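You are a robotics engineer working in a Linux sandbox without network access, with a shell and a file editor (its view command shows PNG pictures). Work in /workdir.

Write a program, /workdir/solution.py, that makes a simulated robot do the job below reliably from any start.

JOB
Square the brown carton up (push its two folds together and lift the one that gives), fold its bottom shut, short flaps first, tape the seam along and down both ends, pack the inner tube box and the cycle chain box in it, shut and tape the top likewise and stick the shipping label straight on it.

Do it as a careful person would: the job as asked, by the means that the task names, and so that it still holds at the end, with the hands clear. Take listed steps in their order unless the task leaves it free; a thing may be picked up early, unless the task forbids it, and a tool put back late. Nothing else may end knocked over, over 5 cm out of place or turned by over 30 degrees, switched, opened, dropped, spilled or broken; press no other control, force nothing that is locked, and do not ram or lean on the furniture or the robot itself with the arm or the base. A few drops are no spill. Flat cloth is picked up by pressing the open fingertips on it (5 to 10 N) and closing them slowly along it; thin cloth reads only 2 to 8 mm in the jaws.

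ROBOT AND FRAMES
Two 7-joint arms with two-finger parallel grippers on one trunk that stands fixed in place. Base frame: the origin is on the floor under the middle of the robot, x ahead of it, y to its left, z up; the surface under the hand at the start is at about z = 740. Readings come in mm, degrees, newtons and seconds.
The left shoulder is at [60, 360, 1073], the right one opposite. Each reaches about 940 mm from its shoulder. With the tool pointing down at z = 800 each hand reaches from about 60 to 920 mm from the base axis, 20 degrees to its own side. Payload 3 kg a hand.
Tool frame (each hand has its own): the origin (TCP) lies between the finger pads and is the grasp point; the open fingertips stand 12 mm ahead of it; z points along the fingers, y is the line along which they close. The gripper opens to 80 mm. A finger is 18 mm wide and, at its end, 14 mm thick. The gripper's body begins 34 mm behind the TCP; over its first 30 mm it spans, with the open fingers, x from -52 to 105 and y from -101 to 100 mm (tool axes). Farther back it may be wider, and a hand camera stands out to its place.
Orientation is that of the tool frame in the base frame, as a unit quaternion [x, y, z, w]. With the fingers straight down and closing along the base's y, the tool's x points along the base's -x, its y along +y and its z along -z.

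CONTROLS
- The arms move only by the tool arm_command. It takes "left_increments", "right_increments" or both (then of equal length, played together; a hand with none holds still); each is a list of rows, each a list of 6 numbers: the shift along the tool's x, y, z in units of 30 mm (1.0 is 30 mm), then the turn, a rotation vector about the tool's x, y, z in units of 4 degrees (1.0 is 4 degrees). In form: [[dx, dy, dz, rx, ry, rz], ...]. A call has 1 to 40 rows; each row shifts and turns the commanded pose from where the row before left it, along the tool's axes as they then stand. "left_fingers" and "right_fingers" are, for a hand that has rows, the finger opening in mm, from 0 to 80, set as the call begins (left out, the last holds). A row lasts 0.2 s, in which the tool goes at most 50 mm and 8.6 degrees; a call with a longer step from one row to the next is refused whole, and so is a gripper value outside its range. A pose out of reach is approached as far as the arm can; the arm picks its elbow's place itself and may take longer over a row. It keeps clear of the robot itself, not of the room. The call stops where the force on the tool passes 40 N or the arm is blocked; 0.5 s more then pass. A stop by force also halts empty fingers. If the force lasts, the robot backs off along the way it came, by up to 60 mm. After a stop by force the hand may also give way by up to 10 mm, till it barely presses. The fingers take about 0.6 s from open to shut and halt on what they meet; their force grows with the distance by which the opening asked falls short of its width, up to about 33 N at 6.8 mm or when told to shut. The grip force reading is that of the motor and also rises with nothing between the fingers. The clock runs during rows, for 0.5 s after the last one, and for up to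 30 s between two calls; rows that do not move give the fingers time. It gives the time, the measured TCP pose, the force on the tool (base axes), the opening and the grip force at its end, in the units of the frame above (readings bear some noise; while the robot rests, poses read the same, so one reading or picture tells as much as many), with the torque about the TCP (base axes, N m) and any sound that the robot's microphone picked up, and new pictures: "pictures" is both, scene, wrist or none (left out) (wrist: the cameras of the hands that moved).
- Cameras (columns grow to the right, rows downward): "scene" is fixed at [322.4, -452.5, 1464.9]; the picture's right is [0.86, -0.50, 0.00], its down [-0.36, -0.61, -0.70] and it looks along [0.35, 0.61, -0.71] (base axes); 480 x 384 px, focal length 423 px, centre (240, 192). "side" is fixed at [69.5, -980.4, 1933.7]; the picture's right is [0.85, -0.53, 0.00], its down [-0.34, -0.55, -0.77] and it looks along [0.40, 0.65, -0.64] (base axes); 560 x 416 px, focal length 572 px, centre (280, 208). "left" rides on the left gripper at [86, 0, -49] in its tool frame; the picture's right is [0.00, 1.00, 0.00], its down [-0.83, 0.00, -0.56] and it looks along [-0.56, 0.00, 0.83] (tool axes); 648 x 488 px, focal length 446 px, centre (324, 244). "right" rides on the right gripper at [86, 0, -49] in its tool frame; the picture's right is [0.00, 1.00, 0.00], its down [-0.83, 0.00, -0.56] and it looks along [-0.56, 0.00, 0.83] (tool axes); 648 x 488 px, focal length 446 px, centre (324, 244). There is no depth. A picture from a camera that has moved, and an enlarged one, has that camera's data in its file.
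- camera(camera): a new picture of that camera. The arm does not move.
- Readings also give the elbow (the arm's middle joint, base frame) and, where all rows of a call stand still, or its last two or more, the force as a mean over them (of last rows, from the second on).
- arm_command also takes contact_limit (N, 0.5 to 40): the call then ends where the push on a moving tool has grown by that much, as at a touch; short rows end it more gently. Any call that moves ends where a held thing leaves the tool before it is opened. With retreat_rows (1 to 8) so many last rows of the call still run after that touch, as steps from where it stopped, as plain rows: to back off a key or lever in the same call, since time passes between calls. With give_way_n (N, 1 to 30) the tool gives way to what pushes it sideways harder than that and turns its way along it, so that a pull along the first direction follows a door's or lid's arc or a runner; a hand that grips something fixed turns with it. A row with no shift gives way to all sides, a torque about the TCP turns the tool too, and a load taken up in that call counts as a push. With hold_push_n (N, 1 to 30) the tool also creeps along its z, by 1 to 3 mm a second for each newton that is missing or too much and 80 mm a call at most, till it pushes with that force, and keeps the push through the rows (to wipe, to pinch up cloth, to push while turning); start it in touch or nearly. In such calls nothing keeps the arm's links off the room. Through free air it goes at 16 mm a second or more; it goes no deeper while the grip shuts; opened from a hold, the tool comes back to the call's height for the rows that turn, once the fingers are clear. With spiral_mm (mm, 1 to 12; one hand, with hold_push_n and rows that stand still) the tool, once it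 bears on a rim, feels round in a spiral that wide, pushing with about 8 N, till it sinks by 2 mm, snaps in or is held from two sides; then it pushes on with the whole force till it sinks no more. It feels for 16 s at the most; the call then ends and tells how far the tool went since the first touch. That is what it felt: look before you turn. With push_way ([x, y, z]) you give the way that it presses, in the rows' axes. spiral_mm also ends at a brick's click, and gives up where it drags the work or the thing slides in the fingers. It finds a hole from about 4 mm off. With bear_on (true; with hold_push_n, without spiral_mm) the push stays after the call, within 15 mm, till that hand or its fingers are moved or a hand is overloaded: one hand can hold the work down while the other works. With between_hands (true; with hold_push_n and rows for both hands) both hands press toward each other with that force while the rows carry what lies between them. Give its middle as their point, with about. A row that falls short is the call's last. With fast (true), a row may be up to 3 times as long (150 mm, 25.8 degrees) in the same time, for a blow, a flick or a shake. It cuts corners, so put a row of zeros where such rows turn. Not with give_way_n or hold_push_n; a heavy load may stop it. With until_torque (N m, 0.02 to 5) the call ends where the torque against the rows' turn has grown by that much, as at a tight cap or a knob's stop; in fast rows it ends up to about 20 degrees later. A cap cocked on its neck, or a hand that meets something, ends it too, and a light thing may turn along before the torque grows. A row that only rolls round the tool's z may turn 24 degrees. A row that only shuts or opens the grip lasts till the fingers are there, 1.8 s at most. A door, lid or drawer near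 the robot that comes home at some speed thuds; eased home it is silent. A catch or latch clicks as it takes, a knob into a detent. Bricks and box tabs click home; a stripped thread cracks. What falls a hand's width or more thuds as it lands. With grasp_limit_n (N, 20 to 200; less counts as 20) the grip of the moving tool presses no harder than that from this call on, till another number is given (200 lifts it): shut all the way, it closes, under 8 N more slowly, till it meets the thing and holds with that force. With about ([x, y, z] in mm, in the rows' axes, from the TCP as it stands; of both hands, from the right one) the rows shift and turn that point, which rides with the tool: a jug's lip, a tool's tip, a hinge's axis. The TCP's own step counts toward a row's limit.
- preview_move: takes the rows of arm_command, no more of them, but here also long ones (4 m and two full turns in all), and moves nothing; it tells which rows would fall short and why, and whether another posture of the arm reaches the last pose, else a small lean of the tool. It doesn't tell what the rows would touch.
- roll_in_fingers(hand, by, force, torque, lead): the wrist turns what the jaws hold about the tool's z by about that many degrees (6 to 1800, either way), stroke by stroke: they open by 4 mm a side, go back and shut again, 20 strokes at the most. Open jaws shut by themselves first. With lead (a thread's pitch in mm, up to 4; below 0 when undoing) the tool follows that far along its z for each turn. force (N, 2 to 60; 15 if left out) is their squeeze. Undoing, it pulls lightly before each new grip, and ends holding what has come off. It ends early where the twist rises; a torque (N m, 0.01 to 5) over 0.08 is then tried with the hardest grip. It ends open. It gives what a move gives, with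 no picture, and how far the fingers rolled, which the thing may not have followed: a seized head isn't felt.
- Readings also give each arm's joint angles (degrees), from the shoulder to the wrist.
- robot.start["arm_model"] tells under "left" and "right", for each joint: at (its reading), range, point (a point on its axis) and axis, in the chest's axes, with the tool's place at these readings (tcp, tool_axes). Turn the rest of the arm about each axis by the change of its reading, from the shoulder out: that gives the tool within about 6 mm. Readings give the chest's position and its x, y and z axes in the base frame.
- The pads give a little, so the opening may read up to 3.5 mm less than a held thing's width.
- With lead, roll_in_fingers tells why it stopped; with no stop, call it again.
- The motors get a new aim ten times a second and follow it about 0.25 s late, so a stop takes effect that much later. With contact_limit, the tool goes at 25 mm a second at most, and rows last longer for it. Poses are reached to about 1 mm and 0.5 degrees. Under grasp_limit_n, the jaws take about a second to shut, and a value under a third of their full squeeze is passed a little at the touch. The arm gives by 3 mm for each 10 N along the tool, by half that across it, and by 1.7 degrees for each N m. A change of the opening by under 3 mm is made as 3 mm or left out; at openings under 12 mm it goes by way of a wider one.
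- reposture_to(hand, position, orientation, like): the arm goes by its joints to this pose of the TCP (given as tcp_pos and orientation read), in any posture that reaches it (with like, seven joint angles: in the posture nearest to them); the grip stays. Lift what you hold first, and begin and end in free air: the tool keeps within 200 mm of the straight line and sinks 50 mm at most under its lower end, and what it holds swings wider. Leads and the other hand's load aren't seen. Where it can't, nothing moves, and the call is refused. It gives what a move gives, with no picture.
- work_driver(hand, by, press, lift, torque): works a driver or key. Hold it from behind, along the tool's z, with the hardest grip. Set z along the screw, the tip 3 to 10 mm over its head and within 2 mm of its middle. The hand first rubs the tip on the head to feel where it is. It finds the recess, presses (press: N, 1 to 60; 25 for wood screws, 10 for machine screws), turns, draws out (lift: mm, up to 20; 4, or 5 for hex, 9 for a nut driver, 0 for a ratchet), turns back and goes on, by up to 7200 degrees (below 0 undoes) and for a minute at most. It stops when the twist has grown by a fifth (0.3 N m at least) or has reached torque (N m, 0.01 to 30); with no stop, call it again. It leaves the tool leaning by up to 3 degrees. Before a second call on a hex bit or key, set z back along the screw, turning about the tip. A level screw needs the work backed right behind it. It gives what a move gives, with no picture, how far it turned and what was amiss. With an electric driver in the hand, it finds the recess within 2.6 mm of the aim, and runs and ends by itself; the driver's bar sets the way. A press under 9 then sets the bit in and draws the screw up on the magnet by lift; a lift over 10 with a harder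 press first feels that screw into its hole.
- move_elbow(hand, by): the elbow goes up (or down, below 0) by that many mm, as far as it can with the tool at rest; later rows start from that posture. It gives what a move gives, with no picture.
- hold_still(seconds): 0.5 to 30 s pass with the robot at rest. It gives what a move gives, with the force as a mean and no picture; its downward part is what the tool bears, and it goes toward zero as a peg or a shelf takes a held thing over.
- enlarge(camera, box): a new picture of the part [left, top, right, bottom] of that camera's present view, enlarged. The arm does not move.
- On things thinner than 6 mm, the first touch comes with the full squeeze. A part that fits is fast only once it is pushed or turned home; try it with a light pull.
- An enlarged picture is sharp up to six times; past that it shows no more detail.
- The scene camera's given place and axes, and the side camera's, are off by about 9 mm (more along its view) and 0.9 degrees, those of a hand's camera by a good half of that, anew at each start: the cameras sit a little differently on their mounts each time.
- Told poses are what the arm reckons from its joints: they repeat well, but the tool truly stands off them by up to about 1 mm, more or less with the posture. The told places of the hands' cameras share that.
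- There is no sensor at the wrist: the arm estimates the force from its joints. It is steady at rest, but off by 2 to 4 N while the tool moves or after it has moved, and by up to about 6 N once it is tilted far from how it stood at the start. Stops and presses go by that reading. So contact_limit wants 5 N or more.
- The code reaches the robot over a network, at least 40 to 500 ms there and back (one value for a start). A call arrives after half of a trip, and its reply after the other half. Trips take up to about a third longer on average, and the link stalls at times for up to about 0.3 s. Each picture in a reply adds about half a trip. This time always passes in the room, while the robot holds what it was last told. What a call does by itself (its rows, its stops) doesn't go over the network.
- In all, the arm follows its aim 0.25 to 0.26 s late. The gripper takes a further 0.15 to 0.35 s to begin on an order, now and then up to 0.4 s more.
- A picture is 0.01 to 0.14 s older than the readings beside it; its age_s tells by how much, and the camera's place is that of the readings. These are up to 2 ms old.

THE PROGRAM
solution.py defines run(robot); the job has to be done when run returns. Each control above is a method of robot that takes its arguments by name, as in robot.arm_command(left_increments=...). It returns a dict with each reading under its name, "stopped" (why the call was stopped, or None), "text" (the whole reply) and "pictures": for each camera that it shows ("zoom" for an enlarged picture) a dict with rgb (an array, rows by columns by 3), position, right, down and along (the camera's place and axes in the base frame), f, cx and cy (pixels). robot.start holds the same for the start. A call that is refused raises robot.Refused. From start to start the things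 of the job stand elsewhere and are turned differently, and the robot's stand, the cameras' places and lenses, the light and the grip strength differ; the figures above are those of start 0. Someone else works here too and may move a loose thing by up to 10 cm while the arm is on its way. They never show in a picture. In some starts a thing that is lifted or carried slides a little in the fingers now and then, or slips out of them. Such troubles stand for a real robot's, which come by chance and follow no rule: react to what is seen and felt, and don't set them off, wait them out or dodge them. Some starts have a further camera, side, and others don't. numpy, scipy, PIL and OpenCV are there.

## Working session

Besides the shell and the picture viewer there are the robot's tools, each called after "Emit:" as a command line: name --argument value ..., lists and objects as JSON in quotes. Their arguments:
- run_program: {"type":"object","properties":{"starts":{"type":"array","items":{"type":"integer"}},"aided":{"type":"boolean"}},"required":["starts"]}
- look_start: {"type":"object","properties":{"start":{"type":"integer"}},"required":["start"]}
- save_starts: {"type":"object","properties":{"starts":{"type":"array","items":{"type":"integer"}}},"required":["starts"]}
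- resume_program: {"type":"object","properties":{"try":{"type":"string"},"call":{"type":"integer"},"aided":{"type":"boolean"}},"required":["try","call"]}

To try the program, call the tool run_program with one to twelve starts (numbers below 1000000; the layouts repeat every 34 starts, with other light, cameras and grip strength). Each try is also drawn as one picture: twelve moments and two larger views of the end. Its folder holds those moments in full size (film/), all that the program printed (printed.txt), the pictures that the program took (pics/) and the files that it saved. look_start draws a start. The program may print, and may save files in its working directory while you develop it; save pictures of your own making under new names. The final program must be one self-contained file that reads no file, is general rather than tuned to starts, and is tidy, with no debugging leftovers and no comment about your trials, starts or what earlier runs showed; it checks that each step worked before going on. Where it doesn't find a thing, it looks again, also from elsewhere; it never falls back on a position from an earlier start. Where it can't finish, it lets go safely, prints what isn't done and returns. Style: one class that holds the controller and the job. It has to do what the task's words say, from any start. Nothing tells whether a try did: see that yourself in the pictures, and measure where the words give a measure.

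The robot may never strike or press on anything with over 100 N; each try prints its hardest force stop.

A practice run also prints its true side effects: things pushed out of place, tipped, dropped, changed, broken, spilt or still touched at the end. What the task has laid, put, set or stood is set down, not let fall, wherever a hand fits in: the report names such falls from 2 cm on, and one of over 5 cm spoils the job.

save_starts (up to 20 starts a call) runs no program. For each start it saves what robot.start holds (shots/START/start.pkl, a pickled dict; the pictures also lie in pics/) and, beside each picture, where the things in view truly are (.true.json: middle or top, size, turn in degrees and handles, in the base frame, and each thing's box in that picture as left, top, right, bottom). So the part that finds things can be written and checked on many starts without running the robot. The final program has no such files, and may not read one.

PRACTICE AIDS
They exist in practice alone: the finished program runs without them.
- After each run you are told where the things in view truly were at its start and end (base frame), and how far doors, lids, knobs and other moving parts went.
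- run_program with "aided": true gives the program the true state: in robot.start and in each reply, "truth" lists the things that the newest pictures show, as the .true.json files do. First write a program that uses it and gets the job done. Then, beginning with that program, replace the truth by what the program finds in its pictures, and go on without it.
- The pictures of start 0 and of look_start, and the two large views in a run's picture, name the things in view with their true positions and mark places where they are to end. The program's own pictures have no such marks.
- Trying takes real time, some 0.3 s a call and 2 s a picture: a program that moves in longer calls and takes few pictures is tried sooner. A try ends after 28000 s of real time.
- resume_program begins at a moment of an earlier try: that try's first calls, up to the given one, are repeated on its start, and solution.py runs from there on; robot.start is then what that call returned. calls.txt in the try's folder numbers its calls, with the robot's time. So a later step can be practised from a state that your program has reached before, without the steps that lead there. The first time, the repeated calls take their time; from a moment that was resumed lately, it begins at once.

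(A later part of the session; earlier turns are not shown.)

View /workdir/v/b.png

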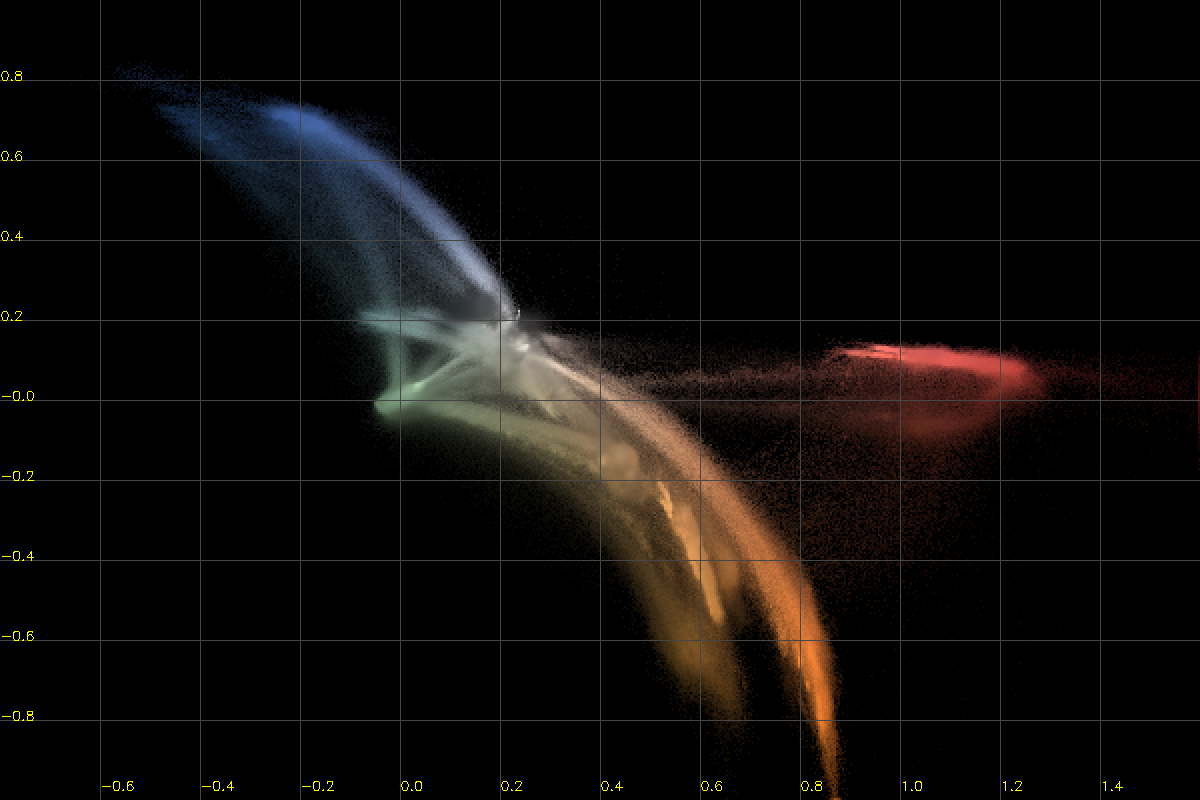

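```bash
cd /workdir && wc -l src/*.py tools/*.py && cat src/1_head.py
```

```text
  198 src/1_head.py
  363 src/2_arm.py
  206 src/4_script.py
  189 src/5_job.py
    3 src/9_tail.py
  110 src/dev.py
   12 tools/build.py
   29 tools/cross.py
   62 tools/fake.py
   36 tools/lay.py
    8 tools/lays.py
   11 tools/m.py
   11 tools/mont.py
   12 tools/nul.py
   23 tools/ortho.py
   17 tools/reach.py
   21 tools/seamx.py
   10 tools/summ.py
 1321 total
"""Make up a carton, pack two boxes in it, tape it shut and label it, with two arms.

Lengths are in mm, angles in degrees, forces in N. A pose is a 4 x 4 matrix. A script is a list
of steps, and a step holds way points for one hand or both and how to run through them. The
same script is first rated on a model of the arms and the room and then played on the robot.
"""
import itertools

import cv2
import numpy as np
from scipy.optimize import least_squares
from scipy.sparse.csgraph import dijkstra
from scipy.spatial.transform import Rotation

X, Y, Z = np.eye(3)
HANDS = ("left", "right")
OTHER = {"left": "right", "right": "left"}
TABLE = 740.0

FLAT = 370.3                     # the flat carton from fold to fold
UPTURNED, UPRIGHT = 163.0, 89.0  # the short flaps' creases over the table, either way up
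SQUEEZE = 12.0                   # the force with which both hands carry the carton
ROLLER = np.array([141.0, -50.0, 0.0])  # in the gun's frame: x from handle to nose, z up as it lies
GUN_GRASP = np.array([[-1, 0, 0, -38], [0, 1, 0, -17], [0, 0, -1, 0], [0, 0, 0, 1]], float)
GUN_BALLS = np.array([[-140, -17, 0, 20], [-90, -17, 0, 20], [35, 10, 0, 58], [135, -40, 0, 32]], float)
HOLDS = [(25, 10), (25, 0), (70, 25)]
FOLDS = [(hand, side * X) for hand in HANDS for side in (1, -1)]

# Balls (x, y, z, radius) that fill a hand, in its tool frame: wrist, body, motor, camera.
HAND_BALLS = np.array(
    [[0, 0, -245, 50], [0, 0, -190, 50], [0, 0, -140, 46]]
    + [[0, y, z, 21] for y in (-81, -42, 0, 42, 81) for z in (-55, -88)]
    + [[-33, 0, -64, 21], [52, 0, -90, 20], [92, 0, -64, 20]], float)
ARM_RADII = np.array([85, 75, 65, 62, 64, 64, 60, 58, 42, 42, 54, 54, 55], float)
WRIST = slice(6, 13)             # the balls of the forearm and the wrist


def vec(*numbers):
    return np.array(numbers, float)


def norm(v):
    return np.linalg.norm(v, axis=-1)


def unit(v):
    return v / np.maximum(norm(v), 1e-9)[..., None]


def sind(a):
    return np.sin(np.radians(a))


def cosd(a):
    return np.cos(np.radians(a))


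def wrap(a, period=360.0):
    return (a + period / 2) % period - period / 2


def shift(v):
    pose = np.eye(4)
    pose[:3, 3] = v
    return pose


def spin(axis, degrees, about=np.zeros(3)):
    pose = np.eye(4)
    pose[:3, :3] = Rotation.from_rotvec(unit(axis) * np.radians(degrees)).as_matrix()
    pose[:3, 3] = about - pose[:3, :3] @ about
    return pose


def frame(at, z, x):
    z = unit(z)
    x = unit(x - z * (z @ x))
    pose = shift(at)
    pose[:3, :3] = np.column_stack([x, np.cross(z, x), z])
    return pose


def place(x, y, yaw, z=TABLE):
    return shift(vec(x, y, z)) @ spin(Z, yaw)


def heading(pose):
    return np.degrees(np.arctan2(pose[1, 0], pose[0, 0]))


def lean(at, way, degrees):
    """A hand leaning from straight down toward `way`, with its camera on the upper side."""
    way = unit(way)
    return frame(at, way * sind(degrees) - Z * cosd(degrees), way * cosd(degrees) + Z * sind(degrees))


def by_tip(pose):
    """The hand moved so that the lower edge of its fingertips is where its grasp point was."""
    return pose @ shift(vec(7, 0, -11))


def finger_balls(width):
    return np.array([[0, side * (width / 2 + out), z, radius]
                     for side in (1, -1) for out, z, radius in ((7, 3, 10), (12, -20, 14))])


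def corners(low, high):
    return np.array(list(itertools.product(*zip(low, high))), float)


def outline_points(half):
    """Points along a rectangle about the origin in the plane z = 0."""
    ring = corners(-vec(*half), half)[[0, 1, 3, 2, 0]]
    points = np.concatenate([np.linspace(a, b, 14, endpoint=False) for a, b in zip(ring, ring[1:])])
    return np.column_stack([points, np.zeros(len(points))])


def distance(one, two):
    """How far two poses are apart, a degree counting as 3 mm."""
    turn = np.arccos(np.clip((np.sum(one[:3, :3] * two[:3, :3]) - 1) / 2, -1, 1))
    return norm(one[:3, 3] - two[:3, 3]) + 3 * np.degrees(turn)


def between(start, end, part):
    """The pose that part of the way from one pose to another."""
    pose = shift(start[:3, 3] + part * (end[:3, 3] - start[:3, 3]))
    turn = Rotation.from_matrix(end[:3, :3] @ start[:3, :3].T).as_rotvec()
    pose[:3, :3] = Rotation.from_rotvec(part * turn).as_matrix() @ start[:3, :3]
    return pose


def inverse(pose):
    return np.linalg.inv(pose)


def carried(pose, points):
    return points @ np.swapaxes(pose[..., :3, :3], -1, -2) + pose[..., None, :3, 3].reshape(
        pose.shape[:-2] + (1,) * (np.ndim(points) > 1) + (3,))


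def block(pose, low, high):
    """The six planes (outward normal, offset) of a box given in the frame `pose`."""
    normals = np.vstack([pose[:3, :3].T, -pose[:3, :3].T])
    return np.column_stack([normals, normals @ pose[:3, 3] + np.r_[high, -np.array(low, float)]])


def drum(pose, radius, height):
    """The planes of an upright cylinder, `height` up and down from the origin of `pose`."""
    return np.vstack([block(pose @ spin(Z, a), (-radius, -radius, -height), (radius, radius, height))
                      for a in (0, 30, 60)])


def dense(way, step, turn):
    """Fill in way points (point, hand, 4, 4) so that no hand's step or turn is too large."""
    before, after = way[:-1], way[1:]
    turns = np.swapaxes(before[..., :3, :3], -1, -2) @ after[..., :3, :3]
    turns = Rotation.from_matrix(turns.reshape(-1, 3, 3)).as_rotvec().reshape(turns.shape[:-1])
    shifts = after[..., :3, 3] - before[..., :3, 3]
    counts = np.maximum(norm(shifts) / step, np.degrees(norm(turns)) / turn).max(1)
    counts = np.maximum(1, np.ceil(counts)).astype(int)
    leg = np.repeat(np.arange(len(counts)), counts)
    part = np.concatenate([np.arange(1, n + 1) / n for n in counts])[:, None, None]
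    out = before[leg]
    out[..., :3, 3] += shifts[leg] * part
    out[..., :3, :3] = out[..., :3, :3] @ Rotation.from_rotvec(
        (turns[leg] * part).reshape(-1, 3)).as_matrix().reshape(out[..., :3, :3].shape)
    return np.concatenate([way[:1], out])


def side_by_side(step, now):
    """The way points of a step for all hands in `now`; a hand with fewer waits at its last."""
    ways = [[pose] + list(step.get(hand, ())) for hand, pose in now.items()]
    length = max(2, *map(len, ways))
    return np.stack([way + way[-1:] * (length - len(way)) for way in ways], 1)


def placed(pose, script):
    return [{key: [pose @ p for p in value] if key in HANDS else value
             for key, value in step.items()} for step in script]


def timeline(script):
    """Each hand's poses all through a script, coarsely spaced and in step with each other."""
    now = {hand: next(step[hand][0] for step in script if hand in step)
           for hand in HANDS if any(hand in step for step in script)}
    way = [np.stack(list(now.values()))[None]]
    for step in script:
        way.append(side_by_side(step, now)[1:])
        now = dict(zip(now, way[-1][-1]))
    way = dense(np.concatenate(way), 60, 12)
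    travelled = np.cumsum(np.r_[0, np.maximum(
        norm(np.diff(way[..., :3, 3], axis=0)) / 30,
        np.abs(np.diff(way[..., :3, :3], axis=0)).max((-1, -2)) / 0.1).max(1)])
    keep = np.r_[True, np.diff(np.floor(travelled)) > 0]
    keep[-1] = True
    return dict(zip(now, np.swapaxes(way[keep], 0, 1)))
```

```bash
cd /workdir && cat src/2_arm.py
```

```text
class CartonPacker:
    """The controller of both arms and the job."""

    def __init__(self, robot):
        self.robot = robot
        self.reading = robot.start
        self.arms = {hand: self.arm_model(robot.start, hand) for hand in HANDS}
        self.aim = {hand: self.tool(hand) for hand in HANDS}
        self.load = {hand: np.zeros((0, 4)) for hand in HANDS}
        self.busy = set()
        self.room = {"table": np.array([[0, 0, 1, TABLE]])}
        self.things = {}
        self.sounds = []
        self.random = np.random.RandomState(0)

    # ------------------------------------------------------------------ readings and moves

    def tool(self, hand):
        pose = shift(self.reading[hand + "_tcp_pos"])
        pose[:3, :3] = Rotation.from_quat(self.reading[hand + "_orientation"]).as_matrix()
        return pose

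    def joints(self, hand):
        return np.array(self.reading[hand + "_joint angles"], float)

    def force(self, hand):
        return np.array(self.reading[hand + "_contact_force"], float)

    def opening(self, hand):
        return self.reading[hand + "_opening"]

    def note(self, reply):
        self.reading = reply
        for line in reply["text"].splitlines():
            if line.startswith("heard"):
                self.sounds += line.split(":", 1)[1].replace(",", " ").split()
        if reply["stopped"]:
            self.aim = {hand: self.tool(hand) for hand in HANDS}
        return reply["stopped"]

    def move(self, step=30.0, turn=6.0, fingers=None, rest=0, touch=None, squeeze=None, **ways):
        """Run through way points, `step` mm and `turn` degrees a row at the most.

        With `touch` the move may end at a push of that force, and then returns True."""
        fingers = fingers or {}
        hands = [hand for hand in HANDS if hand in ways or hand in fingers]
        way = dense(side_by_side(ways, {hand: self.aim[hand] for hand in hands}), step, turn)
        way = np.concatenate([way] + [way[-1:]] * rest)
        for first in range(0, len(way) - 1, 40):
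            part = way[first:first + 41]
            order = {hand + "_fingers": float(width) for hand, width in fingers.items()}
            if touch:
                order["contact_limit"] = float(touch)
            if squeeze:
                order.update(hold_push_n=float(squeeze), between_hands=True)
            for i, hand in enumerate(hands):
                rows = inverse(part[:-1, i]) @ part[1:, i]
                turns = Rotation.from_matrix(rows[:, :3, :3]).as_rotvec(degrees=True)
                order[hand + "_increments"] = np.hstack([rows[:, :3, 3] / 30, turns / 4]).tolist()
                self.aim[hand] = part[-1, i]
            stopped = self.note(self.robot.arm_command(**order))
            if stopped and touch and "passed its limit" not in stopped and "blocked" not in stopped:
                return True
            if stopped or "out of reach" in self.reading["text"]:
                self.aim.update({hand: self.tool(hand) for hand in hands})
                raise RuntimeError("a move fell short: %s" % (stopped or "out of reach"))
        return False

    def play(self, script):
        for step in script:
            self.move(**step)

    def grip(self, hand, width):
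        self.move(fingers={hand: width}, rest=4)

    def wait(self, seconds):
        self.note(self.robot.hold_still(seconds=seconds))

    # ------------------------------------------------------------------ the arms' model

    @staticmethod
    def arm_model(start, hand):
        told, chest = start["arm_model"][hand], np.array(start["chest position"])
        axes = unit(np.array(told["axis"], float))
        low, high = np.array(told["range"], float).T
        tool = shift(told["tcp"] + chest)
        tool[:3, :3] = Rotation.from_matrix(np.array(told["tool_axes"]).T).as_matrix()
        seeds = low + (high - low) * (0.1 + 0.8 * np.random.RandomState(1).rand(64, 7))
        seeds = seeds * vec(0.6, 0.5, 0.6, 0, 1, 0.5, 1) + vec(0, 10, 0, 120, 0, 25, 0)
        return dict(at=np.array(told["at"]), low=low, high=high, points=told["point"] + chest,
                    axes=axes, cross=np.array([np.cross(np.eye(3), a) for a in axes]),
                    tool=tool, seeds=seeds)

    def forward(self, hand, q):
        """Tool poses, joint points and joint axes for rows of joint angles."""
        arm = self.arms[hand]
        angle = np.radians(q - arm["at"])[..., None, None]
        turns = np.eye(3) + np.sin(angle) * arm["cross"] + (1 - np.cos(angle)) * (arm["cross"] @ arm["cross"])
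        points, axes = np.empty((2, len(q), 7, 3))
        points[:, 0], axes[:, 0], turn = arm["points"][0], arm["axes"][0], turns[:, 0]
        for j in range(1, 7):
            points[:, j] = points[:, j - 1] + turn @ (arm["points"][j] - arm["points"][j - 1])
            axes[:, j] = turn @ arm["axes"][j]
            turn = turn @ turns[:, j]
        tool = np.tile(np.eye(4), (len(q), 1, 1))
        tool[:, :3, :3] = turn @ arm["tool"][:3, :3]
        tool[:, :3, 3] = points[:, 6] + turn @ (arm["tool"][:3, 3] - arm["points"][6])
        return tool, points, axes

    def solve(self, hand, target, q, rounds):
        """Least joint moves toward `target`, as the controller makes them, and what is left."""
        arm = self.arms[hand]
        for i in range(rounds + 1):
            tool, points, axes = self.forward(hand, q)
            off = target[..., :3, :3] @ np.swapaxes(tool[:, :3, :3], 1, 2)
            turn = (off - np.swapaxes(off, 1, 2))[:, [2, 0, 1], [1, 2, 0]] / 2
            turn = unit(turn) * np.arctan2(norm(turn), (np.einsum("nii->n", off) - 1) / 2)[:, None]
            miss = np.hstack([(target[..., :3, 3] - tool[:, :3, 3]) / 300, turn])
            if i == rounds:
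                return q, norm(miss) * 300
            jacobian = np.concatenate([np.cross(axes, tool[:, None, :3, 3] - points) / 300, axes], 2)
            change = (jacobian @ np.linalg.solve(
                np.swapaxes(jacobian, 1, 2) @ jacobian + 1e-3 * np.eye(6), miss[..., None]))[..., 0]
            change /= np.maximum(1, 2 * np.abs(change).max(1))[:, None]
            q = np.clip(q + np.degrees(change), arm["low"], arm["high"])

    def hand_balls(self, hand):
        return np.vstack([HAND_BALLS, self.load[hand]])

    def balls(self, hand, q):
        """Centres and radii of balls that fill the arm (first) and the hand with its load."""
        tool, points, axes = self.forward(hand, q)
        shoulder, upper, elbow, wrist = (points[:, j] for j in (1, 2, 3, 5))
        fore = wrist - axes[:, 4] * np.sum((wrist - elbow) * axes[:, 4], 1)[:, None]
        fork = 0.35 * fore + 0.65 * wrist
        arm = [shoulder, shoulder - 150 * Z, 0.55 * shoulder + 0.45 * upper, 0.2 * shoulder + 0.8 * upper,
               elbow + 50 * axes[:, 3], elbow - 50 * axes[:, 3], 0.72 * fore + 0.28 * wrist,
               0.5 * (fore + wrist), fork + 60 * axes[:, 5], fork - 60 * axes[:, 5],
               wrist + 72 * axes[:, 5], wrist - 72 * axes[:, 5], wrist]
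        held = self.hand_balls(hand)
        return np.concatenate([np.stack(arm, 1), carried(tool, held[:, :3])], 1), np.r_[ARM_RADII, held[:, 3]]

    @staticmethod
    def gap(centres, radii, solids):
        """How far balls keep from convex solids, over the last axis of balls."""
        gaps = np.full(centres.shape[:-2], 200.0)
        for planes in solids:
            outside = (centres @ planes[:, :3].T - planes[:, 3]).max(-1)
            gaps = np.minimum(gaps, (outside - radii).min(-1))
        return gaps

    @staticmethod
    def apart(one, two):
        """The gaps between all balls of one set and all of another."""
        squares = (np.sum(one[0] ** 2, -1)[..., None] + np.sum(two[0] ** 2, -1)[..., None, :]
                   - 2 * one[0] @ np.swapaxes(two[0], -1, -2))
        return np.sqrt(np.maximum(squares, 0)) - one[1][:, None] - two[1]

    def own_gap(self, centres, radii):
        """The gap of an arm to the room, and of its hand to its own links."""
        links = len(ARM_RADII)
        own = self.apart((centres[..., :8, :], radii[:8]), (centres[..., links + 3:, :], radii[links + 3:]))
        return np.minimum(self.gap(centres[..., 2:links, :], radii[2:links], self.room.values()),
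                          own.min((-1, -2)) + 15)

    def solids(self, ignore=()):
        return [planes for name, planes in {**self.room, **self.things}.items() if name.split()[0] not in ignore]

    # ------------------------------------------------------------------ planning

    def postures(self, hand, ways, width, ignore, avoid):
        """For each way, the best few joint paths along it, as (score, path), the best first."""
        arm, held = self.arms[hand], self.hand_balls(hand)
        length = max(map(len, ways))
        ways = np.array([np.concatenate([w] + [w[-1:]] * (length - len(w))) for w in ways])
        tips = finger_balls(width)
        room = np.minimum(
            self.gap(carried(ways, held[:, :3]), held[:, 3], self.solids(ignore)),
            self.gap(carried(ways, tips[:, :3]), tips[:, 3], self.solids((*ignore, "table"))) + 5).min(1)
        seeds = np.vstack([self.joints(hand), arm["seeds"][:max(15, 500 // len(ways))]])
        index = np.repeat(np.flatnonzero(room > -20), len(seeds))
        found = [[] for _ in ways]
        if not len(index):
            return found
        q, miss = self.solve(hand, ways[index, 0], np.tile(seeds, (len(index) // len(seeds), 1)), 24)
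        index, q = index[miss < 1], q[miss < 1]
        path, score = [], room[index] / 2
        for k in range(length):
            before = q
            q, miss = self.solve(hand, ways[index, k], q, 3)
            centres, radii = self.balls(hand, q)
            gap = np.minimum.reduce([self.own_gap(centres, radii), self.apart((centres, radii), avoid).min((1, 2)),
                                     self.gap(centres[:, WRIST], radii[WRIST], self.solids(ignore))])
            score = np.minimum.reduce([
                score, np.minimum(q - arm["low"], arm["high"] - q).min(1), q[:, 3] - 35, gap / 2,
                (45 - np.abs(q - before).max(1)) / 1.5, 30 - 10 * miss])
            path.append(q)
        path = np.stack(path, 1)
        twisted = np.maximum(0, np.abs(path[:, 0, [0, 2]]) - 85).sum(1)
        score = np.minimum(score, 20) - (norm(path[:, 0] - self.joints(hand)) / 100 + twisted / 15) * np.clip(
            score / 12, 0.1, 1)
        for i in np.argsort(-score):
            kept = found[index[i]]
            if len(kept) < 5 and all(np.abs(path[i, 0] - p[0]).max() > 12 for _, p in kept):
                kept.append((score[i], path[i]))
        return found

    def rate(self, scripts, ignore=(), avoid=None):
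        """For each script a score (above 0: it can be played) and the hands' joint paths."""
        lines = [timeline(script) for script in scripts]
        found = [{} for _ in lines]
        for hand in HANDS:
            users = [i for i, line in enumerate(lines) if hand in line]
            if not users:
                continue
            keep_off = avoid or (self.arms[OTHER[hand]]["points"][:1], vec(170))
            if OTHER[hand] in self.busy and OTHER[hand] not in lines[users[0]]:
                keep_off = self.standing(OTHER[hand])
            widths = [step["fingers"][hand] for step in scripts[users[0]] if hand in step.get("fingers", ())]
            ways = [lines[i][hand] for i in users]
            for i, paths in zip(users, self.postures(
                    hand, ways, max(widths, default=self.opening(hand)), ignore, keep_off)):
                found[i][hand] = [(score, path[:len(lines[i][hand])]) for score, path in paths]
        return [self.best_pair(paths) for paths in found]

    def best_pair(self, paths):
        best, links = (-99.0, None), len(ARM_RADII) + 3
        for choice in itertools.product(*paths.values()):
            score = min(s for s, _ in choice) + 0.02 * sum(s for s, _ in choice)
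            chosen = {hand: path for hand, (_, path) in zip(paths, choice)}
            if len(chosen) == 2 and score > max(best[0], -10):
                gaps = self.apart(*(self.balls(hand, path) for hand, path in chosen.items()))
                gaps[:, links:, links:] += 25
                score = min(score, gaps.min() / 2 + 0.05 * score)
            if score > best[0]:
                best = score, chosen
        return best

    def standing(self, hand):
        centres, radii = self.balls(hand, self.joints(hand)[None])
        return centres[0], radii

    def prepare(self, what, scripts, costs=0.0, ignore=()):
        """Choose among scripts, bring the hands to the start of the best and return its number."""
        for attempt in range(2):
            rated = self.rate(scripts, ignore)
            scores = np.array([score for score, _ in rated])
            order = [i for i in np.argsort(costs - scores + 1000 * (scores < 0)) if scores[i] > -2]
            for i in order[:4]:
                if self.bring(rated[i][1]):
                    return i
            if not order or attempt:
                raise RuntimeError("the arms find no way to " + what)
            for hand in sorted(set(HANDS) - self.busy):
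                self.park(hand)

    def bring(self, paths):
        """Bring hands to the first postures of their paths, and an idle arm out of their way."""
        for hand, path in paths.items():
            idle = OTHER[hand]
            if idle not in paths and idle not in self.busy:
                centres, radii = self.balls(hand, path)
                swept = centres.reshape(-1, 3), np.tile(radii, len(path))
                if self.apart(swept, self.standing(idle)).min() < 40:
                    self.park(idle, swept)
        waiting = {hand: path[0] for hand, path in paths.items()}
        for attempt in range(3):
            for hand in list(waiting) * 2:
                if hand in waiting and self.travel(hand, waiting[hand]):
                    del waiting[hand]
            if not waiting:
                return True
            blocker = OTHER[list(waiting)[attempt % len(waiting)]]
            if blocker not in self.busy and attempt < 2:
                self.park(blocker)
                if blocker in paths:
                    waiting[blocker] = paths[blocker][0]
        return False

    def park(self, hand, avoid=None):
        """Put a hand high up on its own side."""
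        side = 1 if hand == "left" else -1
        spots = list(itertools.product((280, 420), (150, 300, 450, 600), (1120, 1270)))
        rated = self.rate([[{hand: [lean(vec(x, side * y, z), -X, 0)]}] for x, y, z in spots], avoid=avoid)
        order = np.argsort([-score - (min(y, 450) + z - x) / 100 for (score, _), (x, y, z) in zip(rated, spots)])
        return any(rated[i][0] > 0 and self.travel(hand, rated[i][1][hand][0]) for i in order[:5])

    def route(self, hand, goal):
        """Postures to go through by straight joint moves, clear of everything; None if none."""
        arm, start = self.arms[hand], self.joints(hand)
        solids, other = self.solids(), self.standing(OTHER[hand])
        held = np.vstack([self.hand_balls(hand), finger_balls(self.opening(hand))])

        def gaps(q):
            centres, radii = self.balls(hand, q)
            ends = carried(self.forward(hand, q)[0], held[:, :3])
            return np.column_stack([
                self.own_gap(centres, radii), self.gap(centres[:, WRIST], radii[WRIST], solids),
                self.gap(ends, held[:, 3], solids), self.apart((centres, radii), other).min((1, 2))])

        at_start, at_goal = gaps(np.array([start, goal]))

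        def clear(q):
            need = np.minimum(at_start + 0.3 * np.abs(q - start).max(1)[:, None],
                              at_goal + 0.3 * np.abs(q - goal).max(1)[:, None])
            return (gaps(q) > np.minimum(need - 4, 25)).all(1)

        def free(a, b):
            return clear(np.linspace(a, b, int(np.abs(b - a).max() / 2.5) + 2)).all()

        if at_goal[3] < -3:
            return None
        if free(start, goal):
            return [start, goal]
        ends = np.array([start, goal])
        raised = [self.solve(hand, shift(up * Z) @ self.forward(hand, ends)[0], ends, 8)[0] for up in (70, 150, 260)]
        line = np.linspace(*raised[-1], 300)
        stops = np.vstack([*raised, line[::30], line + self.random.randn(300, 7) * self.random.uniform(5, 40, (300, 1))])
        stops = np.clip(stops, arm["low"] + 6, arm["high"] - 6)
        stops = np.vstack([ends, stops[clear(stops)]])
        lengths, checked = norm(stops[:, None] - stops) + 15, set()
        for _ in range(500):
            before, chain = dijkstra(lengths, indices=1, return_predecessors=True)[1], [0]
            while before[chain[-1]] >= 0:
                chain.append(before[chain[-1]])
            if chain[-1] != 1:
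                break
            for i, j in zip(chain, chain[1:]):
                if (i, j) not in checked and not free(stops[i], stops[j]):
                    lengths[i, j] = lengths[j, i] = 0
                    break
                checked.add((i, j))
            else:
                return list(stops[chain])
        return None

    def travel(self, hand, goal):
        """Go to a posture through free air; False if there is no way."""
        if np.abs(goal - self.joints(hand)).max() < 0.3:
            return True
        stops = self.route(hand, goal)
        if stops is None:
            return False
        legs = list(zip(stops, stops[1:]))
        while legs:
            a, b = legs.pop(0)
            tools = self.forward(hand, np.linspace(a, b, 9))[0]
            line = tools[:, :3, 3]
            if (norm(line - np.linspace(line[0], line[-1], 9)).max() > 90 or np.abs(b - a).max() > 100
                    or line[:, 2].min() < min(line[0, 2], line[-1, 2]) - 25):
                legs[:0] = [(a, (a + b) / 2), ((a + b) / 2, b)]
                continue
            try:
                stopped = self.note(self.robot.reposture_to(
                    hand=hand, position=line[-1].tolist(), like=b.tolist(),
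                    orientation=Rotation.from_matrix(tools[-1, :3, :3]).as_quat().tolist()))
            except self.robot.Refused:
                return False
            self.aim[hand] = self.tool(hand)
            if stopped:
                raise RuntimeError("a move through the air was stopped: " + stopped)
        return True
```

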